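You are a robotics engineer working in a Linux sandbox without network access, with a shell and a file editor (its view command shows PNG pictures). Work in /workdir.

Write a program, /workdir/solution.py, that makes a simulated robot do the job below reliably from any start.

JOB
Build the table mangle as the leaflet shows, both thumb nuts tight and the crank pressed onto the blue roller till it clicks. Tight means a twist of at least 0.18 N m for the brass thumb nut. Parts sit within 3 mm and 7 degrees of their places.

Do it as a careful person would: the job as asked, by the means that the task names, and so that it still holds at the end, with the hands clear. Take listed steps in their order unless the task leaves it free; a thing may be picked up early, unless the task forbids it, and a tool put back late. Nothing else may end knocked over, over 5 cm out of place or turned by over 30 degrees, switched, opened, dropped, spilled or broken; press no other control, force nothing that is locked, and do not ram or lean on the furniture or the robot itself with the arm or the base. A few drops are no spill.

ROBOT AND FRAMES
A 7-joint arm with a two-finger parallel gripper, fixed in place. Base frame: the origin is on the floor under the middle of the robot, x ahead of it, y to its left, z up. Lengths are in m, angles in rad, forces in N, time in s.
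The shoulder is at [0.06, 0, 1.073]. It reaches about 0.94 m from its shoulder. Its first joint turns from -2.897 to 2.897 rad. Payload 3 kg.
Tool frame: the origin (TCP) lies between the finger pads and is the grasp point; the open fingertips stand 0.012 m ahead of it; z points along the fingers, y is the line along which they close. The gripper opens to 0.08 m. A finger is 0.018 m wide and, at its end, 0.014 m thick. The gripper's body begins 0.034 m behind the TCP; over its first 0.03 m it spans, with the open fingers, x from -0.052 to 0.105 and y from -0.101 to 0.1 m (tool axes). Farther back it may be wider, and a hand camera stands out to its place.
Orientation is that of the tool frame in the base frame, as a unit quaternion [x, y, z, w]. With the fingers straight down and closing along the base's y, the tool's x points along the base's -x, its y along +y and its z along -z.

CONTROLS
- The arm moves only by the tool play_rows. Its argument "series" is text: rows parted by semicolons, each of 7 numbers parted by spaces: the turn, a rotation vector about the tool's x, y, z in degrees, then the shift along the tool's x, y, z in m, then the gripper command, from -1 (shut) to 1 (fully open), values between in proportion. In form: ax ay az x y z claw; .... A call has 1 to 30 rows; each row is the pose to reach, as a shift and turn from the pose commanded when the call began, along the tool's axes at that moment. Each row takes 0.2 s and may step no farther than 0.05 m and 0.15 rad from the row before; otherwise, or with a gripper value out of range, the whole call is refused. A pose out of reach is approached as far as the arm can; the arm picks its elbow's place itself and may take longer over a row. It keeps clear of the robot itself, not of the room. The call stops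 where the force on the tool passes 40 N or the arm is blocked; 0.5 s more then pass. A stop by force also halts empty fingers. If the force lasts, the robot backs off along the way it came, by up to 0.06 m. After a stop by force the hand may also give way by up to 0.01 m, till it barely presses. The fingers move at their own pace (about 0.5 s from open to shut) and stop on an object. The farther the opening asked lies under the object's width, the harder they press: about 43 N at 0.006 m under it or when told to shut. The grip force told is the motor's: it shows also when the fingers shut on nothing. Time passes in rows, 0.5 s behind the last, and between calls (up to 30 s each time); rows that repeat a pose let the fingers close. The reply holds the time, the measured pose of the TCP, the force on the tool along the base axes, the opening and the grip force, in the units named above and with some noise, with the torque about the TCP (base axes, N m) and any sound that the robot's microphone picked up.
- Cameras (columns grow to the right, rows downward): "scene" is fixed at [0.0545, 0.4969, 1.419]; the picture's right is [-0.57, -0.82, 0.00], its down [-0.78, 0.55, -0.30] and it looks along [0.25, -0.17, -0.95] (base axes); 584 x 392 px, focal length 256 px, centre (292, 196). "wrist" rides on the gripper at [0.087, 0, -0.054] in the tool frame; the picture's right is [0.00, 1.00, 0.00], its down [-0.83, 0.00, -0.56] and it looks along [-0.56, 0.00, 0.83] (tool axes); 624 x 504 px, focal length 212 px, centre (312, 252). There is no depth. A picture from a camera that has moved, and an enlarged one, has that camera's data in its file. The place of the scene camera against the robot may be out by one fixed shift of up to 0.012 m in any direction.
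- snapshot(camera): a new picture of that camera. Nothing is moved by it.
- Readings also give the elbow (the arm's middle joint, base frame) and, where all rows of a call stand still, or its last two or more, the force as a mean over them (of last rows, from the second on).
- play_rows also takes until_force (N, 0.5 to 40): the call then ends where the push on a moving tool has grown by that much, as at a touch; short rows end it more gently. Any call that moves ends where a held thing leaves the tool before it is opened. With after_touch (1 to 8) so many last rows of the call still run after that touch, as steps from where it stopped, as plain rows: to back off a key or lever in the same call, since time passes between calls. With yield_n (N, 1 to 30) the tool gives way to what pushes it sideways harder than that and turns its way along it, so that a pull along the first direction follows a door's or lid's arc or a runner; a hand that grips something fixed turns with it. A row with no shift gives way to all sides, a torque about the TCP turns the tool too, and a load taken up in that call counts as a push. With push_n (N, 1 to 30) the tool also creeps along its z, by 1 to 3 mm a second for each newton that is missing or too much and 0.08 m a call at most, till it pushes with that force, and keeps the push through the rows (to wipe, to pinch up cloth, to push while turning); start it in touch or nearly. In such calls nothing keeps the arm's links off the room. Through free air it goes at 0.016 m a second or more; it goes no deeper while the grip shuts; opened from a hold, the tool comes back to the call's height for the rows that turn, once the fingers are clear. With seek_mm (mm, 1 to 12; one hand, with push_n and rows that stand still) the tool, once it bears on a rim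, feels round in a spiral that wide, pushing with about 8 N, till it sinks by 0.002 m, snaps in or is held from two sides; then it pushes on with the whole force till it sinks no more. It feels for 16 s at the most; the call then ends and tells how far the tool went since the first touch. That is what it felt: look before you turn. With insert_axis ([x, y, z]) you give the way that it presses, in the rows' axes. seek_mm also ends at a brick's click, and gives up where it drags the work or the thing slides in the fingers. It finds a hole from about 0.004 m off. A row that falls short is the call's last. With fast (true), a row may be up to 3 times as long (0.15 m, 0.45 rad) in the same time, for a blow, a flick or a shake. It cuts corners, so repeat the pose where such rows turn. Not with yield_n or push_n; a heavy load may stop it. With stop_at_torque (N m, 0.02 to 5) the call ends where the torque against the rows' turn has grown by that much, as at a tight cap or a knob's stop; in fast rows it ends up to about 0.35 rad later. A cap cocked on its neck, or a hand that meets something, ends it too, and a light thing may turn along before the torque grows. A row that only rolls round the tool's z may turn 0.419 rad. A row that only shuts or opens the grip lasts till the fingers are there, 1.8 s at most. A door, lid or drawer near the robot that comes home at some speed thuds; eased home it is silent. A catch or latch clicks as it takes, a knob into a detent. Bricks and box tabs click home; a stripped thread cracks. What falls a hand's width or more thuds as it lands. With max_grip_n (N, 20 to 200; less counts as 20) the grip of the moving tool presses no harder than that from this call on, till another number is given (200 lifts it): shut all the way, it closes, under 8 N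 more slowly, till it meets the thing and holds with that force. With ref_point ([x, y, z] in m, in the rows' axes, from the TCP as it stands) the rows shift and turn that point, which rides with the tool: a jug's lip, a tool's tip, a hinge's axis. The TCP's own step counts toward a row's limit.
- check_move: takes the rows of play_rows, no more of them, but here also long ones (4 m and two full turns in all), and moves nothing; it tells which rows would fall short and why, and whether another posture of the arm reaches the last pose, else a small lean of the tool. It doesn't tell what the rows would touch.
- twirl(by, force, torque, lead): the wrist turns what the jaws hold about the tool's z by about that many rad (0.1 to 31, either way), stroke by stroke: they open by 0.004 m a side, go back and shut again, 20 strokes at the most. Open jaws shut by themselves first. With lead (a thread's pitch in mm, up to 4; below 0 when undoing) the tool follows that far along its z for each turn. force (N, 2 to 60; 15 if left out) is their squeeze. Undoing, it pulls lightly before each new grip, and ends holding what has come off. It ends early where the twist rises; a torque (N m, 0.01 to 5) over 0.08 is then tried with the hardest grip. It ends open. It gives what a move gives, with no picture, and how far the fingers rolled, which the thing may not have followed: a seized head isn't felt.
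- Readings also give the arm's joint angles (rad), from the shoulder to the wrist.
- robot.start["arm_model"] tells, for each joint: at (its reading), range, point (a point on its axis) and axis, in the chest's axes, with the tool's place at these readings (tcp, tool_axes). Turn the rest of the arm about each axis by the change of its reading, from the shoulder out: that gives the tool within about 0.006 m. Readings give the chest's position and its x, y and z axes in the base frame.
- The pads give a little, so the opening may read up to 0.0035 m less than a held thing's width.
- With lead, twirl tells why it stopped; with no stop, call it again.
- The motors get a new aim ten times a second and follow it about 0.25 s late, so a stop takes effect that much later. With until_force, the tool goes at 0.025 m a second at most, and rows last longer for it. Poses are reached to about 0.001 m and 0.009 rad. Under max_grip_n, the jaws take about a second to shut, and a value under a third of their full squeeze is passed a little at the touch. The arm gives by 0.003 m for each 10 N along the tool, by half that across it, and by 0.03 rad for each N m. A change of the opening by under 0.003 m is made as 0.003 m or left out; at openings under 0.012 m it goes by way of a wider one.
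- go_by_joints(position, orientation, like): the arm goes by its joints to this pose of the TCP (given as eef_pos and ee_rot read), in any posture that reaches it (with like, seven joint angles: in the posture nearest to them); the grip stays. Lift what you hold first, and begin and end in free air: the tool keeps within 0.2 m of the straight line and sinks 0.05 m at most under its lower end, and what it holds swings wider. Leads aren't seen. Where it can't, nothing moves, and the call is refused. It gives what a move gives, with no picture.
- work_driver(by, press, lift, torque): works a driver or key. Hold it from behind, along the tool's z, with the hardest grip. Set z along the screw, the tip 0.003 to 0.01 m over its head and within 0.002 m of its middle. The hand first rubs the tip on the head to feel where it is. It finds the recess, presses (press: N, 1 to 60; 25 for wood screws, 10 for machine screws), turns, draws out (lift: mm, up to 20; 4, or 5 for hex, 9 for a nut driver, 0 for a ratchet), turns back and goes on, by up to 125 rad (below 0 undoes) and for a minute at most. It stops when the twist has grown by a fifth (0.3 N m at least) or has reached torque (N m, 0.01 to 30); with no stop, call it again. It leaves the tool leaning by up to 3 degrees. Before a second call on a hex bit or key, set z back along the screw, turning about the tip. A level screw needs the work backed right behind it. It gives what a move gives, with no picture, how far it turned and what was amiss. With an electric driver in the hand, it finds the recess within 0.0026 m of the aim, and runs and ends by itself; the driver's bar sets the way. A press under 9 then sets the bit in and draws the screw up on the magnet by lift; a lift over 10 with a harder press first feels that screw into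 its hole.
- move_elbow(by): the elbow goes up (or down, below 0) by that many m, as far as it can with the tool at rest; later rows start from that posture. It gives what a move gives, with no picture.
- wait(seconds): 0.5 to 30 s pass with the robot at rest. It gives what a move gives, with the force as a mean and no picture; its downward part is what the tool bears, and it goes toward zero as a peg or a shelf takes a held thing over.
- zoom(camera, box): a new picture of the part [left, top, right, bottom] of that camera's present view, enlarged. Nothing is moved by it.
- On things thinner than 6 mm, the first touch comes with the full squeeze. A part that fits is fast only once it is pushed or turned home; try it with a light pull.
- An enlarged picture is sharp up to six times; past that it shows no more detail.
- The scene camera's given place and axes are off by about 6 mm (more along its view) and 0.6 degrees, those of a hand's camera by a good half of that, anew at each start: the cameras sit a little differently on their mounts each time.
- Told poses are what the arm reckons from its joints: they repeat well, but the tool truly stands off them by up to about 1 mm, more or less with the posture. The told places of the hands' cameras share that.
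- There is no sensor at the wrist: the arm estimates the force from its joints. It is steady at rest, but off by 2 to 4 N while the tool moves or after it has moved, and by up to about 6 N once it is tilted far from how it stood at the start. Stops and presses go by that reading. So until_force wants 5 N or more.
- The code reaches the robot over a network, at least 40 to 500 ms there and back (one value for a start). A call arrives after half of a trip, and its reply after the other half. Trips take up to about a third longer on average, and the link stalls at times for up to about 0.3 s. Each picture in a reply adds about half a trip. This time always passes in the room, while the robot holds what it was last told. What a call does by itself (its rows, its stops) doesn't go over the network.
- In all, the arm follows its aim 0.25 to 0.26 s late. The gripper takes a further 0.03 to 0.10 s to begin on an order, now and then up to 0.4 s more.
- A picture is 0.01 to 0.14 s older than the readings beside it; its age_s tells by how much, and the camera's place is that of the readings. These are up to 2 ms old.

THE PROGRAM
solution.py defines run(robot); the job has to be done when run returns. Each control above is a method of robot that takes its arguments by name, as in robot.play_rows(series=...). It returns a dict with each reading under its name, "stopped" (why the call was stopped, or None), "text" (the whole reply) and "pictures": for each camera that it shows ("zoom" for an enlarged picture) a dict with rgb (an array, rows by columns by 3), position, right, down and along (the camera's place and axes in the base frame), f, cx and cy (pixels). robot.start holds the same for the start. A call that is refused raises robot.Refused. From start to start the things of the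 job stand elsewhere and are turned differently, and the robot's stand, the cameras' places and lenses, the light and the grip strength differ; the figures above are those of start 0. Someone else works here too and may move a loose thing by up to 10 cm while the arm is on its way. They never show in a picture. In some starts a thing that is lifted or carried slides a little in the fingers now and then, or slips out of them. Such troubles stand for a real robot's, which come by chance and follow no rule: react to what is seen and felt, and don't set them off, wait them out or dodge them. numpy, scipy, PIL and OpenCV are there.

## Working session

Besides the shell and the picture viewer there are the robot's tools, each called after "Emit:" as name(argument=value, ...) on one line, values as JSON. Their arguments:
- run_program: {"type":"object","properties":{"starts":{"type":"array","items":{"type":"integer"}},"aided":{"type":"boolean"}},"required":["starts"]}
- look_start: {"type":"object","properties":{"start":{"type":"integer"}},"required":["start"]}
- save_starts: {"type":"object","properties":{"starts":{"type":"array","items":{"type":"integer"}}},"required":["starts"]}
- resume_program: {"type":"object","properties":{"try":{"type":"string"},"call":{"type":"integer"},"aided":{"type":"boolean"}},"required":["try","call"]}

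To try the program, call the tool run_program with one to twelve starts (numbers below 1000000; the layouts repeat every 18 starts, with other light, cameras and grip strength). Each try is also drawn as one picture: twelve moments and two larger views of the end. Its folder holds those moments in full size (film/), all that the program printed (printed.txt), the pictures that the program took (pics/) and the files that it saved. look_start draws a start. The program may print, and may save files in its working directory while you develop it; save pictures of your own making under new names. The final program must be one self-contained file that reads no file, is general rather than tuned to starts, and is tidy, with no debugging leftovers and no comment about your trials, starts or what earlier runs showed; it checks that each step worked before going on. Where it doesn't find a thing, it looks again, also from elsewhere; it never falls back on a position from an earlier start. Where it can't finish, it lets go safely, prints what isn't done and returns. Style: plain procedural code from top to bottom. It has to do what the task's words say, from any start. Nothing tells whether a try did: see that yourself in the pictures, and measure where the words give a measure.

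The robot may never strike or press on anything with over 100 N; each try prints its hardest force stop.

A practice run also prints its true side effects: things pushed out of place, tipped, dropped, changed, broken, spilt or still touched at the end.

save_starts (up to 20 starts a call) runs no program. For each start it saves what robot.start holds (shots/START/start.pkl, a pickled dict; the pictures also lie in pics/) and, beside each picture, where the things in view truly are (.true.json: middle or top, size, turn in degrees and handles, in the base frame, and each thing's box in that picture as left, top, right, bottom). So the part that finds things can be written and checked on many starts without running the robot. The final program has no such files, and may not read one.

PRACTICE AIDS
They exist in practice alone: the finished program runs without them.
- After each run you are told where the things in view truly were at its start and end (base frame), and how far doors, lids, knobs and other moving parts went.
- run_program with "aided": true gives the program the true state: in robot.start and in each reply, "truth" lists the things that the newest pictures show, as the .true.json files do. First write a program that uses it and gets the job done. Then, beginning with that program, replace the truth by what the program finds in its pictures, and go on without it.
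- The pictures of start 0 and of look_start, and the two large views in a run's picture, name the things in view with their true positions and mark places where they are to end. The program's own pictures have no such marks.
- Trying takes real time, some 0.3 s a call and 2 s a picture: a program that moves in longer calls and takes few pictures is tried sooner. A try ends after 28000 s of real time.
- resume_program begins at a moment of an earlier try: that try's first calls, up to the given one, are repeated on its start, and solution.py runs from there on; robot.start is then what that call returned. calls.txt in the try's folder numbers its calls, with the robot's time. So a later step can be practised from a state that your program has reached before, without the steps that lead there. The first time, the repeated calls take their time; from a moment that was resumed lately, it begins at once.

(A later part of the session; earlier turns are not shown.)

Emit:
run_program(starts=[190,191,192,193,194,195,196,197], aided=true)

```text
start 190: the program ran to its end; ended at 2770 s after 1306 calls; force stops 0; side effects: none; picture: runs/062_start190/film.png
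truly, at the start (base frame, m): table mangle frame middle [0.49, 0.52, 0.808], turned -46.0 degrees; mangle gutter middle [0.443, 0.246, 0.737], turned -32.0 degrees; plain roller middle [0.725, 0.309, 0.748], turned -134.0 degrees; drive roller middle [0.679, 0.249, 0.748], turned -138.0 degrees; brass bearing middle [0.226, 0.584, 0.736], turned -69.0 degrees; black bearing middle [0.294, 0.59, 0.741], turned 31.0 degrees; coil spring middle [0.334, 0.605, 0.741], turned -46.0 degrees; brass bearing middle [0.134, 0.667, 0.736], turned -31.0 degrees; black bearing middle [0.052, 0.544, 0.732], turned 54.0 degrees; coil spring middle [0.377, 0.474, 0.741], turned 9.0 degrees; mangle top bar middle [0.331, 0.707, 0.742], turned 125.0 degrees; feed shelf middle [0.156, 0.558, 0.757], turned -46.0 degrees; brass thumb nut middle [0.23, 0.453, 0.737], turned 138.0 degrees; brass thumb nut middle [0.357, 0.515, 0.737], turned -76.0 degrees; black roller crank middle [0.498, 0.337, 0.739], turned -123.0 degrees; grey work board middle [0.437, 0.427, 0.732], turned -46.0 degrees
truly, at the end (base frame, m): table mangle frame middle [0.49, 0.52, 0.808], turned -46.0 degrees; mangle gutter middle [0.496, 0.527, 0.749], turned -46.0 degrees; plain roller middle [0.497, 0.527, 0.78], turned 44.0 degrees; drive roller middle [0.505, 0.518, 0.818], turned -136.0 degrees; black bearing middle [0.428, 0.598, 0.837], turned -46.0 degrees; black bearing middle [0.566, 0.456, 0.837], turned 134.0 degrees; mangle top bar middle [0.497, 0.528, 0.876], turned -46.0 degrees; feed shelf middle [0.459, 0.49, 0.769], turned -46.0 degrees; brass thumb nut middle [0.552, 0.441, 0.879], turned -48.0 degrees; brass thumb nut middle [0.442, 0.612, 0.879], turned -123.0 degrees; black roller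 crank middle [0.607, 0.416, 0.79], turned 44.0 degrees; grey work board middle [0.437, 0.427, 0.732], turned -46.0 degrees; mangle leaflet middle [0.647, 0.687, 0.853], turned -39.0 degrees
Trying again: the spring has slipped out of the fingers.
Trying again: the feed shelf did not go in.
Trying again: the feed shelf did not go in.
Trying again: the feed shelf did not go in.
Trying again: the feed shelf is no longer where it was.
Trying again: the feed shelf is no longer where it was.
Trying again: the feed shelf did not go in.
The mangle is built.

start 191: the program ran to its end; ended at 2166 s after 959 calls; force stops 0; side effects: none; picture: runs/062_start191/film.png
truly, at the start (base frame, m): table mangle frame middle [0.412, -0.459, 0.808], turned -135.0 degrees; mangle gutter middle [0.187, -0.447, 0.737], turned 72.0 degrees; plain roller middle [0.203, -0.696, 0.748], turned 136.0 degrees; drive roller middle [0.142, -0.651, 0.748], turned 133.0 degrees; brass bearing middle [0.233, -0.232, 0.732], turned 60.0 degrees; black bearing middle [0.562, -0.056, 0.741], turned -135.0 degrees; coil spring middle [0.495, -0.301, 0.741], turned -135.0 degrees; brass bearing middle [0.486, -0.171, 0.736], turned 36.0 degrees; black bearing middle [0.695, -0.148, 0.738], turned 104.0 degrees; coil spring middle [0.443, -0.019, 0.728], turned 46.0 degrees; mangle top bar middle [0.615, -0.288, 0.742], turned -135.0 degrees; feed shelf middle [0.414, -0.15, 0.757], turned 47.0 degrees; brass thumb nut middle [0.514, -0.133, 0.737], turned 172.0 degrees; brass thumb nut middle [0.434, -0.27, 0.737], turned 142.0 degrees; black roller crank middle [0.047, -0.629, 0.739], turned -32.0 degrees
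truly, at the end (base frame, m): table mangle frame middle [0.412, -0.458, 0.808], turned -135.0 degrees; mangle gutter middle [0.417, -0.465, 0.749], turned 44.0 degrees; plain roller middle [0.418, -0.465, 0.78], turned -45.0 degrees; drive roller middle [0.409, -0.473, 0.818], turned 135.0 degrees; brass bearing middle [0.347, -0.536, 0.766], turned 45.0 degrees; black bearing middle [0.348, -0.535, 0.837], turned -135.0 degrees; black bearing middle [0.488, -0.394, 0.837], turned 45.0 degrees; mangle top bar middle [0.418, -0.464, 0.876], turned -136.0 degrees; feed shelf middle [0.381, -0.427, 0.769], turned -135.0 degrees; brass thumb nut middle [0.333, -0.521, 0.879], turned 44.0 degrees; brass thumb nut middle [0.503, -0.408, 0.879], turned 111.0 degrees; black roller crank middle [0.308, -0.575, 0.79], turned -45.0 degrees; grey work board middle [0.318, -0.406, 0.732], turned -135.0 degrees; mangle leaflet middle [0.524, -0.628, 0.853], turned -136.0 degrees
The mangle is built.

start 192: the program ran to its end; ended at 2297 s after 973 calls; force stops 0; side effects: none; picture: runs/062_start192/film.png
truly, at the start (base frame, m): table mangle frame middle [0.518, 0.49, 0.808], turned -45.0 degrees; mangle gutter middle [0.481, 0.233, 0.737], turned -164.0 degrees; plain roller middle [0.757, 0.283, 0.748], turned -134.0 degrees; drive roller middle [0.712, 0.222, 0.748], turned -137.0 degrees; brass bearing middle [0.371, 0.298, 0.736], turned -141.0 degrees; black bearing middle [0.343, 0.397, 0.741], turned -7.0 degrees; coil spring middle [0.361, 0.573, 0.741], turned -45.0 degrees; brass bearing middle [0.171, 0.61, 0.736], turned 12.0 degrees; black bearing middle [0.213, 0.388, 0.737], turned 146.0 degrees; coil spring middle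 [0.23, 0.696, 0.741], turned 116.0 degrees; mangle top bar middle [0.346, 0.693, 0.742], turned -45.0 degrees; feed shelf middle [0.145, 0.5, 0.757], turned -45.0 degrees; brass thumb nut middle [0.278, 0.366, 0.737], turned -159.0 degrees; brass thumb nut middle [0.102, 0.673, 0.732], turned 50.0 degrees; black roller crank middle [0.639, 0.119, 0.739], turned -146.0 degrees; grey work board middle [0.467, 0.396, 0.732], turned -45.0 degrees
truly, at the end (base frame, m): table mangle frame middle [0.518, 0.49, 0.808], turned -45.0 degrees; mangle gutter middle [0.524, 0.496, 0.749], turned 135.0 degrees; plain roller middle [0.525, 0.496, 0.78], turned 45.0 degrees; drive roller middle [0.532, 0.488, 0.818], turned -135.0 degrees; black bearing middle [0.454, 0.566, 0.837], turned -45.0 degrees; black bearing middle [0.595, 0.426, 0.837], turned 135.0 degrees; mangle top bar middle [0.525, 0.495, 0.876], turned 135.0 degrees; feed shelf middle [0.488, 0.459, 0.769], turned 135.0 degrees; brass thumb nut middle [0.468, 0.581, 0.879], turned -176.0 degrees; brass thumb nut middle [0.581, 0.411, 0.879], turned -151.0 degrees; black roller crank middle [0.635, 0.387, 0.79], turned 45.0 degrees; grey work board middle [0.467, 0.396, 0.732], turned -45.0 degrees; mangle leaflet middle [0.642, 0.678, 0.853], turned -34.0 degrees
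Trying again: the feed shelf has slipped out of the fingers.
The mangle is built.

start 193: the program ran to its end; ended at 2573 s after 1056 calls; force stops 0; side effects: none; picture: runs/062_start193/film.png
truly, at the start (base frame, m): table mangle frame middle [0.448, 0.561, 0.808], turned -45.0 degrees; mangle gutter middle [0.368, 0.385, 0.737], turned 143.0 degrees; plain roller middle [0.686, 0.354, 0.748], turned -133.0 degrees; drive roller middle [0.641, 0.292, 0.748], turned -137.0 degrees; brass bearing middle [0.448, 0.426, 0.736], turned -62.0 degrees; black bearing middle [0.24, 0.522, 0.741], turned 99.0 degrees; coil spring middle [0.29, 0.643, 0.741], turned -45.0 degrees; brass bearing middle [0.194, 0.74, 0.736], turned 59.0 degrees; black bearing middle [0.115, 0.53, 0.741], turned 52.0 degrees; coil spring middle [0.337, 0.537, 0.741], turned 96.0 degrees; mangle top bar middle [0.276, 0.764, 0.742], turned -45.0 degrees; feed shelf middle [0.059, 0.649, 0.757], turned -25.0 degrees; brass thumb nut middle [0.199, 0.461, 0.737], turned 171.0 degrees; brass thumb nut middle [0.14, 0.796, 0.737], turned 67.0 degrees; black roller crank middle [0.301, 0.356, 0.739], turned -42.0 degrees
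truly, at the end (base frame, m): table mangle frame middle [0.447, 0.561, 0.808], turned -45.0 degrees; mangle gutter middle [0.452, 0.568, 0.749], turned -45.0 degrees; plain roller middle [0.453, 0.568, 0.78], turned -135.0 degrees; drive roller middle [0.461, 0.559, 0.818], turned 45.0 degrees; black bearing middle [0.383, 0.637, 0.837], turned 135.0 degrees; brass bearing middle [0.524, 0.497, 0.766], turned 135.0 degrees; black bearing middle [0.523, 0.497, 0.837], turned -45.0 degrees; mangle top bar middle [0.453, 0.568, 0.876], turned 135.0 degrees; feed shelf middle [0.417, 0.531, 0.769], turned -45.0 degrees; brass thumb nut middle [0.397, 0.652, 0.879], turned 104.0 degrees; brass thumb nut middle [0.51, 0.482, 0.879], turned 19.0 degrees; black roller crank middle [0.564, 0.458, 0.79], turned 46.0 degrees; grey work board middle [0.396, 0.467, 0.732], turned -45.0 degrees; mangle leaflet middle [0.587, 0.736, 0.853], turned -54.0 degrees
Trying again: the brass bearing is no longer where it was.
Trying again: the spring has slipped out of the fingers.
Trying again: the thumb nut has slipped out of the fingers.
Trying again: the thumb nut has slipped out of the fingers.
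Trying again: the crank has slipped out of the fingers.
The mangle is built.

start 194: the program ran to its end; ended at 2210 s after 984 calls; force stops 0; side effects: none; picture: runs/062_start194/film.png
truly, at the start (base frame, m): table mangle frame middle [0.373, 0.483, 0.808], turned -44.0 degrees; mangle gutter middle [0.252, 0.359, 0.737], turned -44.0 degrees; plain roller middle [0.614, 0.278, 0.748], turned -132.0 degrees; drive roller middle [0.569, 0.216, 0.748], turned -136.0 degrees; brass bearing middle [0.212, 0.315, 0.736], turned 78.0 degrees; black bearing middle [-0.038, 0.566, 0.741], turned -94.0 degrees; coil spring middle [0.215, 0.564, 0.741], turned -44.0 degrees; brass bearing middle [-0.049, 0.636, 0.736], turned 178.0 degrees; black bearing middle [0.053, 0.53, 0.741], turned -113.0 degrees; coil spring middle [-0.013, 0.494, 0.741], turned 167.0 degrees; mangle top bar middle [0.2, 0.684, 0.742], turned -44.0 degrees; feed shelf middle [0.103, 0.398, 0.757], turned -54.0 degrees; brass thumb nut middle [0.04, 0.715, 0.737], turned -19.0 degrees; brass thumb nut middle [0.083, 0.694, 0.737], turned -44.0 degrees; black roller crank middle [0.353, 0.361, 0.739], turned -45.0 degrees; grey work board middle [0.323, 0.388, 0.732], turned -44.0 degrees
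truly, at the end (base frame, m): table mangle frame middle [0.373, 0.482, 0.808], turned -45.0 degrees; mangle gutter middle [0.378, 0.489, 0.749], turned 135.0 degrees; plain roller middle [0.38, 0.489, 0.78], turned 45.0 degrees; drive roller middle [0.387, 0.481, 0.818], turned -135.0 degrees; black bearing middle [0.451, 0.419, 0.837], turned -45.0 degrees; black bearing middle [0.309, 0.558, 0.837], turned 135.0 degrees; mangle top bar middle [0.38, 0.489, 0.876], turned 135.0 degrees; feed shelf middle [0.343, 0.452, 0.769], turned 136.0 degrees; brass thumb nut middle [0.437, 0.404, 0.879], turned -64.0 degrees; brass thumb nut middle [0.323, 0.573, 0.879], turned -77.0 degrees; black roller crank middle [0.491, 0.38, 0.79], turned 46.0 degrees; grey work board middle [0.323, 0.388, 0.732], turned -44.0 degrees; mangle leaflet middle [0.554, 0.642, 0.853], turned -49.0 degrees
Trying again: the black bearing has slipped out of the fingers.
The mangle is built.

start 195: the program ran to its end; ended at 2424 s after 969 calls; force stops 0; side effects: none; picture: runs/062_start195/film.png
truly, at the start (base frame, m): table mangle frame middle [0.483, 0.525, 0.808], turned -45.0 degrees; mangle gutter middle [0.361, 0.403, 0.737], turned -45.0 degrees; plain roller middle [0.721, 0.318, 0.748], turned -134.0 degrees; drive roller middle [0.676, 0.257, 0.748], turned -137.0 degrees; brass bearing middle [0.215, 0.395, 0.733], turned -23.0 degrees; black bearing middle [0.204, 0.469, 0.741], turned 73.0 degrees; coil spring middle [0.325, 0.608, 0.741], turned -45.0 degrees; brass bearing middle [0.32, 0.351, 0.736], turned 155.0 degrees; black bearing middle [0.11, 0.712, 0.741], turned -68.0 degrees; coil spring middle [0.262, 0.362, 0.741],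 turned -13.0 degrees; mangle top bar middle [0.311, 0.728, 0.742], turned -45.0 degrees; feed shelf middle [0.08, 0.667, 0.753], turned 136.0 degrees; brass thumb nut middle [0.211, 0.588, 0.737], turned 31.0 degrees; brass thumb nut middle [0.151, 0.547, 0.737], turned -13.0 degrees; black roller crank middle [0.578, 0.243, 0.739], turned 131.0 degrees; grey work board middle [0.431, 0.431, 0.732], turned -45.0 degrees
truly, at the end (base frame, m): table mangle frame middle [0.483, 0.525, 0.808], turned -45.0 degrees; mangle gutter middle [0.489, 0.532, 0.749], turned -45.0 degrees; plain roller middle [0.49, 0.531, 0.78], turned 45.0 degrees; drive roller middle [0.497, 0.524, 0.818], turned -135.0 degrees; black bearing middle [0.419, 0.602, 0.837], turned -45.0 degrees; black bearing middle [0.56, 0.462, 0.837], turned -45.0 degrees; mangle top bar middle [0.49, 0.532, 0.876], turned 135.0 degrees; feed shelf middle [0.453, 0.495, 0.769], turned 135.0 degrees; brass thumb nut middle [0.433, 0.617, 0.879], turned 13.0 degrees; brass thumb nut middle [0.546, 0.447, 0.879], turned -72.0 degrees; black roller crank middle [0.6, 0.422, 0.79], turned 45.0 degrees; grey work board middle [0.431, 0.431, 0.732], turned -45.0 degrees; mangle leaflet middle [0.632, 0.721, 0.853], turned -27.0 degrees
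Not done: a black bearing leans, so its spring may stand just off its place.

start 196: the program ran to its end; ended at 2225 s after 950 calls; force stops 0; side effects: none; picture: runs/062_start196/film.png
truly, at the start (base frame, m): table mangle frame middle [0.518, 0.419, 0.808], turned -45.0 degrees; mangle gutter middle [0.438, 0.344, 0.737], turned -45.0 degrees; plain roller middle [0.757, 0.212, 0.748], turned -134.0 degrees; drive roller middle [0.712, 0.151, 0.748], turned -137.0 degrees; brass bearing middle [0.2, 0.336, 0.732], turned -150.0 degrees; black bearing middle [0.277, 0.574, 0.741], turned -178.0 degrees; coil spring middle [0.361, 0.502, 0.741], turned -45.0 degrees; brass bearing middle [0.269, 0.495, 0.736], turned -40.0 degrees; black bearing middle [0.334, 0.36, 0.741], turned 57.0 degrees; coil spring middle [0.286, 0.383, 0.741], turned 163.0 degrees; mangle top bar middle [0.346, 0.622, 0.742], turned -45.0 degrees; feed shelf middle [0.162, 0.465, 0.757], turned -9.0 degrees; brass thumb nut middle [0.298, 0.31, 0.737], turned 69.0 degrees; brass thumb nut middle [0.102, 0.604, 0.732], turned 37.0 degrees; black roller crank middle [0.546, 0.069, 0.739], turned 34.0 degrees; grey work board middle [0.467, 0.325, 0.732], turned -45.0 degrees
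truly, at the end (base frame, m): table mangle frame middle [0.518, 0.42, 0.808], turned -45.0 degrees; mangle gutter middle [0.525, 0.425, 0.749], turned -45.0 degrees; plain roller middle [0.525, 0.426, 0.78], turned -135.0 degrees; drive roller middle [0.531, 0.418, 0.818], turned -135.0 degrees; black bearing middle [0.595, 0.356, 0.837], turned 135.0 degrees; black bearing middle [0.454, 0.496, 0.837], turned -45.0 degrees; mangle top bar middle [0.525, 0.426, 0.876], turned 135.0 degrees; feed shelf middle [0.488, 0.389, 0.769], turned 135.0 degrees; brass thumb nut middle [0.468, 0.511, 0.879], turned 41.0 degrees; brass thumb nut middle [0.581, 0.341, 0.879], turned -86.0 degrees; black roller crank middle [0.634, 0.317, 0.79], turned 45.0 degrees; grey work board middle [0.467, 0.325, 0.732], turned -45.0 degrees; mangle leaflet middle [0.632, 0.642, 0.853], turned -34.0 degrees
The mangle is built.

start 197: the program ran to its end; ended at 1971 s after 930 calls; force stops 1, the hardest at 40 N; side effects: none; picture: runs/062_start197/film.png
truly, at the start (base frame, m): table mangle frame middle [0.472, -0.456, 0.808], turned -135.0 degrees; mangle gutter middle [0.208, -0.436, 0.737], turned 131.0 degrees; plain roller middle [0.263, -0.693, 0.748], turned 137.0 degrees; drive roller middle [0.202, -0.648, 0.748], turned 133.0 degrees; brass bearing middle [0.422, -0.273, 0.736], turned 19.0 degrees; black bearing middle [0.354, -0.287, 0.741], turned 54.0 degrees; coil spring middle [0.555, -0.299, 0.741], turned -135.0 degrees; brass bearing middle [0.598, -0.204, 0.736], turned -7.0 degrees; black bearing middle [0.384, -0.194, 0.741], turned -146.0 degrees; coil spring middle [0.673, -0.095, 0.741], turned 148.0 degrees; mangle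 top bar middle [0.675, -0.285, 0.742], turned -135.0 degrees; feed shelf middle [0.557, -0.104, 0.757], turned 47.0 degrees; brass thumb nut middle [0.668, -0.198, 0.737], turned -23.0 degrees; brass thumb nut middle [0.728, -0.139, 0.737], turned 37.0 degrees; black roller crank middle [0.329, -0.401, 0.739], turned -72.0 degrees
truly, at the end (base frame, m): table mangle frame middle [0.472, -0.456, 0.808], turned -135.0 degrees; plain roller middle [0.478, -0.463, 0.78], turned -45.0 degrees; drive roller middle [0.471, -0.469, 0.818], turned 135.0 degrees; brass bearing middle [0.55, -0.392, 0.766], turned -135.0 degrees; black bearing middle [0.548, -0.392, 0.837], turned -135.0 degrees; black bearing middle [0.408, -0.533, 0.837], turned -135.0 degrees; coil spring middle [0.41, -0.534, 0.851], turned 168.0 degrees; mangle top bar middle [0.478, -0.463, 0.876], turned 45.0 degrees; feed shelf middle [0.442, -0.425, 0.769], turned 44.0 degrees; brass thumb nut middle [0.563, -0.406, 0.879], turned -75.0 degrees; brass thumb nut middle [0.393, -0.519, 0.879], turned -51.0 degrees; black roller crank middle [0.368, -0.572, 0.79], turned -45.0 degrees; grey work board middle [0.378, -0.404, 0.732], turned -135.0 degrees
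The mangle is built.
```

```bash
cd /workdir; for s in 190 191 192 193 194 195 196 197; do echo "== $s"; grep -E "\] X |LEANS" runs/062_start$s/log.txt | cut -c1-110; done
```

```text
== 190
[550] X PUSHED thumb nut True [ 1.3 -2.  -0.3] lean 0
[663] X PUSHED crank True [-6.2 -2.6 -0.7] lean 0
[1096] LEANS [-2.9 -4. ]
[1096] X lean -4.0 s(-98.4 -1.1)T4 s(100.3 -2.0)T5
[1122] LEANS [-0.1 -1.4]
[1122] X lean -1.4 s(-99.1 -0.4)T1 s(98.9 -0.6)T1
[1171] X at the end
[1179] LEANS [-0.5 -1. ]
[1179] X lean -1.0 s(-99.1 -0.4)T1 s(98.9 -0.6)T1
[1190] X R -7,7 s(-98.4 -1.1)T4 s(98.9 -2.0)T5
[1196] X R -4,10 s(-98.4 0.3)T0 s(98.9 -0.6)T1
[1201] X R -8,0 s(-98.4 0.3)T0 s(98.9 -2.0)T4
[1208] X R -8,10 s(-98.4 -1.1)T2 s(98.9 -2.0)T4
[1213] X R -5,5 s(-98.4 0.3)T0 s(98.2 -1.3)T3
[1219] X R -8,4 s(-98.4 0.3)T0 s(98.9 -2.0)T4
[1226] X R -10,14 s(-98.4 0.3)T1 s(98.9 -2.0)T5
[1231] X R 0,9 s(-98.4 0.3)T0 s(98.9 -2.0)T5
[1239] X R -8,7,4,8 s(-98.4 -1.1)T4 s(98.1 3.0)T5
[1244] X R -6,2 s(-98.4 0.3)T0 s(98.1 3.0)T4
[1250] X R -7,7 s(-98.4 0.3)T0 s(98.8 2.3)T4
[1256] X R -4,10 s(-98.4 -1.1)T5 s(98.8 3.7)T5
[1261] X R -8,0 s(-98.4 0.3)T0 s(98.8 3.7)T5
[1268] X R -8,10 s(-98.4 -1.1)T5 s(98.8 3.7)T5
[1273] X R -5,5 s(-98.4 0.3)T0 s(98.8 3.7)T5
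[1279] X R -8,4 s(-98.4 -1.1)T3 s(98.2 0.1)T1
[1286] X R -10,14 s(-98.4 -1.1)T4 s(98.8 3.7)T5
[1291] X R 0,9 s(-98.4 0.3)T1 s(98.1 3.0)T4
[1299] X R -8,7,4,8 s(-98.4 -1.1)T5 s(98.8 3.7)T5
[1304] X R -6,2 s(-98.4 0.3)T0 s(98.1 3.0)T4
== 191
[275] X PUSHED black bearing True [0.9 0.3 3. ] lean 0
[351] X LENGTHWISE True
[363] X LENGTHWISE done
[523] X PUSHED thumb nut True [-1.4 -0.8  0.6] lean 0
[624] X PUSHED crank True [  1.  -10.5  -0.1] lean 0
[723] LEANS [-4.4 -4. ]
[723] X lean -4.4 s(-98.3 -3.0)T5 s(99.0 -3.0)T5
[749] LEANS [-3.2 -3.4]
[749] X lean -3.4 s(-98.3 -3.0)T4 s(99.0 -3.0)T3
[775] LEANS [-0.1 -0.1]
[775] X lean -0.1 s(-98.3 -1.6)T0 s(99.0 -1.6)T0
[824] X at the end
[832] LEANS [ 0.1 -0.2]
[832] X lean -0.2 s(-98.3 -1.6)T0 s(99.0 -1.6)T0
[843] X R -7,7 s(-98.3 -3.0)T5 s(99.0 -3.0)T4
[849] X R -4,10 s(-98.3 -1.6)T0 s(99.0 -1.6)T1
[854] X R -8,0 s(-98.3 -1.6)T2 s(99.0 -3.0)T5
[861] X R -8,10 s(-98.3 -1.6)T0 s(99.0 1.2)T4
[866] X R -5,5 s(-97.6 -2.3)T3 s(99.0 -3.0)T5
[872] X R -8,4 s(-98.3 -3.0)T5 s(99.0 2.6)T5
[879] X R -10,14 s(-97.6 -2.3)T3 s(99.7 1.9)T4
[884] X R 0,9 s(-98.3 -1.6)T2 s(99.7 1.9)T4
[892] X R -8,7,4,8 s(-98.3 -1.6)T0 s(99.0 2.6)T5
[897] X R -6,2 s(-98.3 -1.6)T1 s(99.7 1.9)T3
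[903] X R -7,7 s(-98.3 -1.6)T0 s(99.0 2.6)T5
[909] X R -4,10 s(-98.3 -3.0)T5 s(99.0 2.6)T5
[914] X R -8,0 s(-98.3 -3.0)T3 s(99.0 2.6)T5
[921] X R -8,10 s(-98.3 -1.6)T2 s(99.7 1.9)T5
[926] X R -5,5 s(-98.3 -1.6)T0 s(99.0 2.6)T5
[932] X R -8,4 s(-98.3 -1.6)T0 s(99.0 2.6)T5
[939] X R -10,14 s(-97.6 -2.3)T3 s(99.7 1.9)T4
[944] X R 0,9 s(-98.3 -1.6)T2 s(99.0 2.6)T4
[952] X R -8,7,4,8 s(-97.6 -0.8)T1 s(99.0 2.6)T5
[957] X R -6,2 s(-98.3 -1.6)T0 s(99.0 2.6)T5
== 192
[245] X PUSHED black bearing True [-1.  -8.6  1.6] lean 42
[354] X PUSHED spring True [ 2.4 -3.6  0. ] lean 0
[625] X PUSHED crank False [0. 0. 0.] lean 3
[763] LEANS [-4.6 -4.2]
[763] X lean -4.6 s(-98.3 -2.7)T5 s(99.0 -3.3)T5
[789] LEANS [-0.4 -1. ]
[789] X lean -1.0 s(-98.3 -1.3)T0 s(99.0 -1.8)T1
[838] X at the end
[846] LEANS [-0.3 -0.9]
[846] X lean -0.9 s(-98.3 -1.3)T0 s(99.0 -1.8)T1
[857] X R -7,7 s(-98.3 -2.7)T5 s(99.0 -3.3)T5
[863] X R -4,10 s(-98.3 -1.3)T1 s(99.0 -1.8)T3
[868] X R -8,0 s(-98.3 -1.3)T1 s(99.0 -1.8)T4
[875] X R -8,10 s(-98.3 -1.3)T2 s(98.3 -2.5)T4
[880] X R -5,5 s(-98.3 -1.3)T0 s(99.0 -1.8)T3
[886] X R -8,4 s(-98.3 -2.7)T4 s(98.3 -2.5)T5
[893] X R -10,14 s(-98.3 -1.3)T0 s(99.0 1.0)T4
[898] X R 0,9 s(-98.3 -1.3)T0 s(98.3 1.7)T5
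[906] X R -8,7,4,8 s(-98.3 -1.3)T0 s(98.3 -1.1)T1
[911] X R -6,2 s(-98.3 -1.3)T1 s(98.3 -2.5)T5
[917] X R -7,7 s(-98.3 -1.3)T2 s(98.3 -2.5)T4
[923] X R -4,10 s(-98.3 -1.3)T1 s(99.0 -1.8)T2
[928] X R -8,0 s(-98.3 -1.3)T0 s(98.3 -2.5)T4
[935] X R -8,10 s(-97.6 -2.0)T3 s(98.3 -2.5)T5
[940] X R -5,5 s(-98.3 -1.3)T0 s(99.0 -1.8)T3
[946] X R -8,4 s(-98.3 -2.7)T5 s(99.0 2.4)T5
[953] X R -10,14 s(-98.3 -1.3)T0 s(99.0 2.4)T5
[958] X R 0,9 s(-98.3 -1.3)T0 s(99.0 2.4)T5
[966] X R -8,7,4,8 s(-98.3 -2.7)T5 s(99.0 2.4)T5
[971] X R -6,2 s(-98.3 -1.3)T0 s(99.0 2.4)T5
== 193
[257] X PUSHED black bearing True [-5.4 -3.9  0.1] lean 0
[515] X PUSHED thumb nut True [-0.9  3.2  0. ] lean 0
[670] X PUSHED crank True [ 2.4 -0.4  0.1] lean 2
[820] LEANS [-4.  -3.8]
[820] X lean -4.0 s(-99.7 -2.6)T4 s(99.0 -2.0)T5
[846] LEANS [-3.6 -3.6]
[846] X lean -3.6 s(-98.3 -2.6)T4 s(99.0 -2.0)T5
[872] LEANS [-0.6 -2.2]
[872] X lean -2.2 s(-98.3 -1.1)T0 s(99.0 -2.0)T3
[921] X at the end
[929] LEANS [-0.2 -2.3]
[929] X lean -2.3 s(-98.3 -1.1)T0 s(99.0 -2.0)T3
[940] X R -7,7 s(-98.3 -1.1)T2 s(99.0 -2.0)T3
[946] X R -4,10 s(-98.3 -1.1)T2 s(99.0 -2.0)T5
[951] X R -8,0 s(-98.3 -1.1)T0 s(99.0 -2.0)T5
[958] X R -8,10 s(-98.3 -1.1)T1 s(99.0 -2.0)T5
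[963] X R -5,5 s(-98.3 -1.1)T0 s(99.0 -2.0)T3
[969] X R -8,4 s(-98.3 1.7)T5 s(99.0 0.8)T4
[976] X R -10,14 s(-98.3 -1.1)T0 s(98.3 1.5)T4
[981] X R 0,9 s(-98.3 -1.1)T0 s(99.0 -2.0)T4
[989] X R -8,7,4,8 s(-98.3 1.7)T5 s(99.0 -2.0)T3
[994] X R -6,2 s(-98.3 -1.1)T0 s(99.0 -2.0)T2
[1000] X R -7,7 s(-98.3 -1.1)T0 s(98.3 -1.3)T0
[1006] X R -4,10 s(-98.3 -1.1)T0 s(98.3 -1.3)T1
[1011] X R -8,0 s(-98.3 -1.1)T0 s(99.0 -2.0)T5
[1018] X R -8,10 s(-98.3 -1.1)T1 s(99.0 -2.0)T5
[1023] X R -5,5 s(-98.3 -1.1)T0 s(99.0 -2.0)T4
[1029] X R -8,4 s(-98.3 -1.1)T2 s(99.0 -2.0)T2
[1036] X R -10,14 s(-98.3 -1.1)T1 s(99.0 -2.0)T5
[1041] X R 0,9 s(-98.3 -1.1)T0 s(99.0 -2.0)T3
[1049] X R -8,7,4,8 s(-98.3 -1.1)T2 s(99.0 -2.0)T5
[1054] X R -6,2 s(-98.3 -1.1)T1 s(99.0 -2.0)T4
== 194
[254] X PUSHED black bearing True [ 0.7 -2.5  0.4] lean 0
[372] X PUSHED spring True [ 1.9  0.5 -3.6] lean 90
[376] X LENGTHWISE True
[387] X LENGTHWISE done
[543] X PUSHED thumb nut True [ 1.9  3.  -0.5] lean 0
[655] X PUSHED crank True [-5.5 21.1 -0.1] lean 3
[774] LEANS [-4.1 -4.2]
[774] X lean -4.2 s(-99.6 -1.8)T5 s(100.5 -2.8)T5
[800] LEANS [-0.  -0.3]
[800] X lean -0.3 s(-98.9 -1.1)T0 s(99.1 -1.3)T0
[849] X at the end
[857] LEANS [0.4 0.2]
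[857] X lean 0.4 s(-98.9 -1.1)T0 s(99.1 -1.3)T0
[868] X R -7,7 s(-98.9 -1.1)T0 s(99.1 -1.3)T1
[874] X R -4,10 s(-98.9 -1.1)T3 s(99.1 -2.8)T5
[879] X R -8,0 s(-98.9 -1.1)T0 s(99.1 -2.8)T5
[886] X R -8,10 s(-98.9 -1.1)T2 s(98.4 -2.0)T5
[891] X R -5,5 s(-98.2 -0.4)T0 s(98.4 -2.0)T3
[897] X R -8,4 s(-98.2 -0.4)T0 s(99.1 -1.3)T2
[904] X R -10,14 s(-98.9 0.3)T0 s(99.1 -2.8)T5
[909] X R 0,9 s(-98.9 0.3)T1 s(99.1 -1.3)T2
[917] X R -8,7,4,8 s(-98.2 -1.8)T4 s(99.1 -2.8)T5
[922] X R -6,2 s(-98.2 -0.4)T0 s(99.1 -1.3)T2
[928] X R -7,7 s(-98.2 -0.4)T0 s(99.1 -1.3)T0
[934] X R -4,10 s(-98.2 -0.4)T2 s(99.1 -2.8)T5
[939] X R -8,0 s(-98.2 -0.4)T0 s(99.1 -2.8)T4
[946] X R -8,10 s(-98.2 -0.4)T1 s(99.1 -2.8)T5
[951] X R -5,5 s(-98.9 0.3)T0 s(98.4 -2.0)T3
[957] X R -8,4 s(-98.2 -0.4)T0 s(99.1 -1.3)T2
[964] X R -10,14 s(-98.2 -0.4)T1 s(99.1 -2.8)T5
[969] X R 0,9 s(-98.2 -0.4)T0 s(99.1 -1.3)T1
[977] X R -8,7,4,8 s(-98.2 -1.8)T5 s(99.1 2.9)T5
[982] X R -6,2 s(-98.2 -0.4)T0 s(99.1 2.9)T5
== 195
[430] X PUSHED thumb nut True [ 1.4 -2.9  0.2] lean 0
[539] X PUSHED crank True [-4.7 -5.9  0.3] lean 3
[622] LEANS [-4.2 -4.4]
[622] X lean -4.4 s(-99.0 -1.9)T5 s(98.3 -2.7)T5
[649] LEANS [-4.  -3.9]
[649] X lean -4.0 s(-99.0 -1.9)T5 s(98.3 -2.7)T5
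[675] LEANS [-2.5  4.7]
[675] X lean 4.7 s(-98.3 -1.1)T3 s(97.6 2.3)T5
[701] LEANS [-4.6  0.9]
[701] X lean -4.6 s(-99.0 -1.9)T5 s(98.3 1.6)T0
[733] LEANS [0.1 4.7]
[733] X lean 4.7 s(-99.0 -0.4)T0 s(97.6 2.3)T5
[758] LEANS [-4.4  0.2]
[758] X lean -4.4 s(-99.0 -1.9)T5 s(98.3 1.6)T0
[785] LEANS [-0.3  4.7]
[785] X lean 4.7 s(-99.0 -0.4)T0 s(98.3 3.0)T5
[834] X at the end
[842] LEANS [-0.2  4.7]
[842] X lean 4.7 s(-99.0 -0.4)T0 s(98.3 3.0)T5
[853] X R -7,7 s(-99.0 -1.9)T5 s(98.3 3.0)T5
[859] X R -4,10 s(-99.0 -1.9)T5 s(98.3 3.0)T5
[864] X R -8,0 s(-98.3 -1.1)T3 s(98.3 3.0)T5
[871] X R -8,10 s(-99.0 -1.9)T5 s(98.3 3.0)T5
[876] X R -5,5 s(-99.0 -0.4)T0 s(98.3 3.0)T5
[882] X R -8,4 s(-99.0 -0.4)T0 s(98.3 3.0)T5
[889] X R -10,14 s(-99.0 -1.9)T4 s(98.3 3.0)T5
[894] X R 0,9 s(-99.0 -0.4)T1 s(98.3 3.0)T4
[902] X R -8,7,4,8 s(-99.0 -0.4)T0 s(98.3 3.0)T5
[907] X R -6,2 s(-99.0 -0.4)T0 s(98.3 3.0)T5
[913] X R -7,7 s(-99.0 -1.9)T5 s(98.3 3.0)T5
[919] X R -4,10 s(-99.0 -1.9)T5 s(98.3 3.0)T5
[924] X R -8,0 s(-98.3 -1.1)T3 s(98.3 3.0)T5
[931] X R -8,10 s(-99.0 -1.9)T5 s(98.3 3.0)T5
[936] X R -5,5 s(-99.0 -0.4)T0 s(98.3 3.0)T5
[942] X R -8,4 s(-99.0 -0.4)T1 s(98.3 3.0)T5
[949] X R -10,14 s(-98.3 -1.1)T2 s(98.3 3.0)T4
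[954] X R 0,9 s(-99.0 -0.4)T0 s(98.3 3.0)T5
[962] X R -8,7,4,8 s(-99.0 -0.4)T0 s(98.3 3.0)T5
[967] X R -6,2 s(-99.0 -0.4)T0 s(98.3 3.0)T5
== 196
[280] X PUSHED black bearing True [-2.5 -6.9 -0.3] lean 0
[611] X PUSHED crank True [10.  -2.9 -0.2] lean 2
[688] LEANS [-3.9  4.6]
[688] X lean 4.6 s(-98.3 -2.7)T5 s(99.0 2.3)T5
[713] LEANS [-4.5  4.9]
[713] X lean 4.9 s(-98.3 -2.7)T5 s(99.0 2.3)T5
[740] LEANS [-4.2 -1.1]
[740] X lean -4.2 s(-98.3 -2.7)T5 s(99.7 0.2)T2
[765] LEANS [-2.2 -1. ]
[765] X lean -2.2 s(-98.3 -2.7)T3 s(99.0 -0.5)T1
[815] X at the end
[823] LEANS [-2.4 -0.4]
[823] X lean -2.4 s(-98.3 -2.7)T3 s(99.0 -0.5)T1
[834] X R -7,7 s(-98.3 -2.7)T5 s(99.0 2.3)T5
[840] X R -4,10 s(-98.3 -2.7)T5 s(99.0 2.3)T5
[845] X R -8,0 s(-98.3 -2.7)T5 s(99.0 2.3)T5
[852] X R -8,10 s(-98.3 -2.7)T5 s(99.0 2.3)T5
[857] X R -5,5 s(-98.3 -1.2)T0 s(99.0 2.3)T4
[863] X R -8,4 s(-98.3 -1.2)T0 s(99.0 2.3)T5
[870] X R -10,14 s(-98.3 -2.7)T3 s(99.0 2.3)T4
[875] X R 0,9 s(-98.3 -2.7)T3 s(99.0 2.3)T4
[883] X R -8,7,4,8 s(-98.3 -1.2)T2 s(99.0 2.3)T5
[888] X R -6,2 s(-98.3 -1.2)T0 s(99.0 2.3)T5
[894] X R -7,7 s(-98.3 -2.7)T5 s(99.0 2.3)T5
[900] X R -4,10 s(-98.3 -1.2)T0 s(99.0 2.3)T5
[905] X R -8,0 s(-98.3 -1.2)T0 s(99.0 2.3)T5
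[912] X R -8,10 s(-98.3 -2.7)T5 s(99.0 2.3)T5
[917] X R -5,5 s(-98.3 -1.2)T0 s(99.0 2.3)T5
[923] X R -8,4 s(-98.3 -1.2)T0 s(99.0 2.3)T5
[930] X R -10,14 s(-98.3 -1.2)T1 s(99.0 2.3)T5
[935] X R 0,9 s(-98.3 -2.7)T2 s(99.0 2.3)T3
[943] X R -8,7,4,8 s(-98.3 -1.2)T0 s(99.0 2.3)T5
[948] X R -6,2 s(-98.3 -2.7)T4 s(99.0 2.3)T5
== 197
[247] X PUSHED black bearing True [-6.4 -7.  -0.3] lean 0
[337] X PUSHED spring True [ 1.1 -3.9  0.1] lean 0
[459] X PUSHED thumb nut True [ 2.1 -0.1  0.7] lean 0
[559] X PUSHED crank True [11.8  1.9 -0.1] lean 3
[638] LEANS [-4.4 -4.5]
[638] X lean -4.5 s(-98.3 -3.4)T5 s(98.9 -2.5)T5
[664] LEANS [-2.7 -2.7]
[664] X lean -2.7 s(-98.3 -2.0)T3 s(99.6 -1.8)T3
[690] LEANS [-1.8 -2.8]
[690] X lean -2.8 s(-98.3 -2.0)T2 s(98.9 -2.5)T3
[715] LEANS [-2.  -3.9]
[715] X lean -3.9 s(-98.3 -2.0)T2 s(98.9 -2.5)T4
[746] LEANS [-0.8 -1.6]
[746] X lean -1.6 s(-98.3 -2.0)T1 s(98.9 -1.1)T2
[795] X at the end
[803] LEANS [-1.  -1.5]
[803] X lean -1.5 s(-98.3 -2.0)T1 s(98.9 -1.1)T2
[814] X R -7,7 s(-98.3 -3.4)T5 s(98.9 -2.5)T5
[820] X R -4,10 s(-98.3 -2.0)T3 s(98.2 -1.8)T3
[825] X R -8,0 s(-98.3 -2.0)T2 s(98.9 -2.5)T5
[832] X R -8,10 s(-98.3 -2.0)T1 s(98.9 -1.1)T1
[837] X R -5,5 s(-98.3 -2.0)T2 s(98.9 -2.5)T5
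[843] X R -8,4 s(-98.3 -3.4)T5 s(98.2 -1.8)T3
[850] X R -10,14 s(-98.3 -2.0)T0 s(98.9 1.7)T4
[855] X R 0,9 s(-98.3 -2.0)T2 s(98.2 -1.8)T4
[863] X R -8,7,4,8 s(-98.3 -2.0)T3 s(98.9 -2.5)T5
[868] X R -6,2 s(-98.3 -2.0)T2 s(98.9 -2.5)T5
[874] X R -7,7 s(-98.3 -3.4)T5 s(98.9 3.1)T5
[880] X R -4,10 s(-98.3 -3.4)T5 s(98.9 3.1)T5
[885] X R -8,0 s(-99.0 -2.7)T4 s(98.9 3.1)T5
[892] X R -8,10 s(-98.3 -2.0)T0 s(98.9 3.1)T5
[897] X R -5,5 s(-98.3 -2.0)T0 s(98.9 3.1)T5
[903] X R -8,4 s(-98.3 -2.0)T0 s(98.9 3.1)T5
[910] X R -10,14 s(-98.3 -2.0)T2 s(98.9 3.1)T4
[915] X R 0,9 s(-98.3 -2.0)T0 s(98.9 3.1)T5
[923] X R -8,7,4,8 s(-98.3 -3.4)T5 s(98.9 3.1)T5
[928] X R -6,2 s(-98.3 -3.4)T5 s(98.9 3.1)T5
```

```bash
cd /workdir; for r in 059 060 061 062; do echo $r $(stat -c '%y' runs/${r}_start*/calls.txt | cut -c12-19 | sort | tr '\n' ' '); done; grep -n "SWINGS" src/*; sed -n '/^def come_before/,/^def inspect/p' src/80_build.py
```

```text
059 00:00:00 00:00:00 00:00:00 00:00:00 00:00:00 00:00:00 00:00:00 00:00:00 00:00:00 00:00:00 00:00:00 00:00:00
060 00:00:00 00:00:00 00:00:00 00:00:00 00:00:00 00:00:00 00:00:00 00:00:00 00:00:00 00:00:00 00:00:00 00:00:00
061 00:00:00 00:00:00 00:00:00 00:00:00
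062 00:00:00 00:00:00 00:00:00 00:00:00 00:00:00 00:00:00 00:00:00 00:00:00
src/80_build.py:5:SWINGS = (-7, 7), (-4, 10), (-5, 5), (-8, 10), (-3, 7), (-8, 4)
src/80_build.py:437:    for attempt, swing in enumerate([*SWINGS, None]):
def come_before(part, tools, opening):
    """Brings the open hand before the roomiest of some poses at a part that is built in; gives that pose."""
    tools = [tool for tool in tools if in_reach(tool, tool @ shift(z=-HOVER))]
    tool = max(tools, key=lambda tool: least_room(PALM, tool, standing()), default=None)
    if tool is None or least_room(PALM, tool, standing()) < 0:
        raise Trouble("the hand cannot get at the %s" % part.name)
    state.opening = opening
    travel(tool @ shift(z=-1.5 * HOVER), [tool])
    return tool


def grip_in_frame(part, tools, width, opening):
    tool = come_before(part, tools, opening)
    close_on(tool, -tool[:3, 2], width)
    return tool


def slide_roller(part, mm):
    """Slides a roller along its axis, holding it by its body, or by the crank's hub once that is on."""
    by_hub = any(other.name == "crank" for other in state.built)
    z, width = on_board(part.T[:3, 3])[2], 22 if by_hub else 38
    places = [(-31, 0, 0), (31, 180, 0), (-39, 0, -8), (39, 180, -8)]
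    if by_hub:
        places = [(127.5 - mm, yaw, tilt) for yaw, tilt in ((180, 22), (180, 28), (0, -28), (0, -34))]
    tools = [state.frame @ shift(x, 0, z + 3 * by_hub) @ pointing_down(yaw, tilt) for x, yaw, tilt in places]
    grip_in_frame(part, tools, width, width + 12)
    ease_to(pose(state.frame[:3, 0] * mm * MM) @ state.tool)
    set_opening(width + 12)
    draw_back()


def off_its_peg(step):
    """Looks straight down on a step's spring. Gives by how many millimetres, along the rollers, it stands off its
    bearing's peg and off its place in the frame; noughts where the picture does not tell."""
    top = state.frame @ step.place @ shift(z=24)
    tools = [top @ shift(z=115) @ pointing_down(yaw) @ pose(-CAMERA[:3, 3]) for yaw in range(0, 360, 30)]
    travel(min(tools, key=lambda tool: distance(tool, state.aim)[1] + 1000 * (not in_reach(tool))))
    view = photo(apply(top, box((-12, 12), (-16, 16), (-24, 0)) * MM), 3)
    frame = frame_in([view], (3, 2, 1.5, 1, 0.7))[0]
    rocked = [frame @ step.place @ shift(z=-13) @ turn(X, degrees) @ shift(z=-1) for degrees in (-5, 0, 5)]
    bearing, share, _ = best_fit(SHAPES["black bearing"], rocked, [view], trust((1, 1, 0.05), (0.05, 0.05, 3)),
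                                 (1.5, 1, 0.7, 0.5), [(FRAME, frame), (SHAPES["spring"], frame @ step.place)])
    guesses = [bearing @ shift(*offset) for offset in box((-1, 0, 1), (-1, 0, 1), (14,))]
    coil, coil_share, _ = best_fit(TOP_COIL, guesses, [view], trust((2, 2, 0.05), 0.05), (1, 0.7, 0.5, 0.4))
    log('PEG %.2f %.2f' % (share, coil_share), ((inv(bearing) @ coil)[:2, 3] / MM).round(2), 'bearing', g6(inv(frame) @ bearing @ shift(z=14), step.place)[:3], 'coil', (apply(inv(frame) @ coil, [0, 0, .021]) / MM).round(1)); show(view, TOP_COIL, coil); show(view, 'black bearing', bearing, 1)  # dev
    return [(inv(T) @ coil)[0, 3] / MM * (min(share, coil_share) > 0.5) for T in (bearing, frame @ step.place)]


def centre_spring(number):
    """A spring has play on its peg, and so has its bearing in the frame. Where the two add up,
    the spring is set back on the peg."""
    spring = state.built[number]
    for _ in range(2):
        off, in_all = off_its_peg(STEPS[number])
        if not 0.4 < abs(off) < 2.5 or in_all * np.sign(off) < 1.2:
            return
        x = apply(inv(state.frame), centre_of(spring))[0] / MM
        tools = [state.frame @ shift(x, 0, 130) @ pointing_down(yaw) for yaw in (90, -90)]
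        tool = grip_in_frame(spring, tools, 17.2, 26)
        across = pose(-state.frame[:3, 0] * (off + 0.3 * np.sign(off)) * MM)
        ease_to(raised(across @ tool, 1))
        log('CENTRE spring %.1f' % off, g6(inv(state.frame) @ state.tool, inv(state.frame) @ across @ tool))  # dev
        spring.T = across @ spring.T
        set_opening(26)
        draw_back()


def centre_roller(number):
    """A roller has play along its axis and can creep; this keeps it in the middle."""
    part, step = state.built[number], STEPS[number]
    for _ in range(3):
        found = measure(part, step)
        if found is None or abs(found[0][0]) < 1.3:
            return
        log('CENTRE', part.name, found[0])  # dev
        slide_roller(part, -found[0][0])


def confirm(number):
    """Checks that a step's part sits in its place. One that does not, or turns up elsewhere, counts as loose again."""
    part, step = state.built[number], STEPS[number]
    if step.name.endswith("roller"):
        centre_roller(number)
    if step.name == "spring":
        centre_spring(number)
    found = measure(part, step)
    if sits_well(found, 2.8) or step.fasten is not lower_in:
        return
    lacking = missing().count(step.name)
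    state.built.remove(part)
    if found:
        state.loose.append(part)
    else:
        survey()
        if missing().count(step.name) > lacking:
            return state.built.append(part)
    raise Trouble("the %s does not sit as it should" % step.name)


def sits_well(found, mm):
    return found is not None and np.linalg.norm(found[0]) < mm and found[1] < 7


def after_slip(step):
    """A part that slipped out right over its place may have fallen into it, and is looked for there first."""
    part, state.slipped = state.slipped, None
    place = state.frame @ step.place
    if part.name == step.name and np.linalg.norm((part.T - place)[:2, 3]) < 12 * MM:
        if step.fasten is lower_in:
            state.built.append(Part(step.name, place))
        elif step.fasten is screw_on:
            state.loose.append(Part(step.name, raised(place, step.early)))


def carry_out(number):
    """One step of the leaflet, tried again where something goes wrong."""
    step, state.frame_seen = STEPS[number], False
    checkpoint(); log('=====', number, step.name)  # dev
    for _ in range(8):
        try:
            draw_back()
            if state.slipped:
                after_slip(step)
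            if len(state.built) == number:
                mishaps = state.held.mishaps if state.held else 0
                if state.held and (mishaps > (step.name != "feed shelf") or state.held.name != step.name):
                    with suppress(Trouble):
                        look_in_hand()
                    put_down()
                if mishaps:
                    follow_frame()
                if not state.held:
                    if step.name == "black bearing":
                        centre_roller(BLUE_ROLLER)
                    fetch(step)
                step.fasten(step)
            return confirm(number)
        except (Trouble, state.robot.Refused) as trouble:
            print("Trying again: %s." % trouble)
            if state.held:
                state.held.mishaps += 1
            log('TROUBLE', trouble); checkpoint()  # dev
    raise Trouble("the %s could not be fitted" % step.name)


def turn_crank(angles):
    """Pushes the hanging crank to some angles in turn, with the open jaws on both sides of its handle.
    Angles above zero are toward the frame's back."""
    crank, step = state.built[CRANK], STEPS[CRANK]
    measure(crank, step)
    x, y, z = apply(inv(state.frame) @ crank.T, np.array(CRANK_HANDLE) * MM) / MM
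    tools = [state.frame @ shift(x, y, z + 2) @ pointing_down(*way) for way in ((180, 42), (180, 48), (0, -34))]
    tool = come_before(crank, tools, 48)
    feel_in(tool, -tool[:3, 2])
    frame = frame_from_here(box((85, 120), (-40, 40), (0, 140)), state.frame)
    middle, play_mm = frame @ shift(y=-y) @ inv(state.frame) @ tool, (state.width - 18.7) / 2
    log('TURN from %.1f' % y, angles)  # dev
    for angle in angles:
        before, y = y, CRANK_HANDLE[1] * np.sin(np.radians(angle))
        way = frame[:3, 1] * np.sign(y - before)
        feel(pose((frame[:3, 1] * y + way * play_mm) * MM) @ middle, way, 8, 40)
    move(pose(frame[:3, 1] * y * MM) @ middle, step=4)
    draw_back()


def worst_lean():
    """How many degrees the more tipped of the black bearings leans toward the frame's back."""
    leans = []
    for number in BLACK_BEARING, BLACK_BEARING + 1:
        if measure(state.built[number], STEPS[number]):
            leans.append(np.degrees(np.arcsin(state.frame[:3, 1] @ state.built[number].T[:3, 2])))
    log('LEANS', np.round(leans, 1))  # dev
    return max(leans, key=abs, default=0)


def true_up():
    """As it sinks, the crank draws the blue roller aside and tips the black bearings, which takes the springs to the
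    very edge of their places. The roller is slid back, and the crank turned back a little till the bearings stand."""
    for attempt, swing in enumerate([*SWINGS, None]):
        with suppress(Trouble):
            draw_back()
            centre_roller(BLUE_ROLLER)
            lean = worst_lean()
            if abs(lean) < min(2.4 + 0.2 * attempt, 3.3):
                return
            if swing:
                turn_crank(-np.sign(lean) * np.array(swing))
    state.faults.append("a black bearing leans, so its spring may stand just off its place")


def inspect():
```

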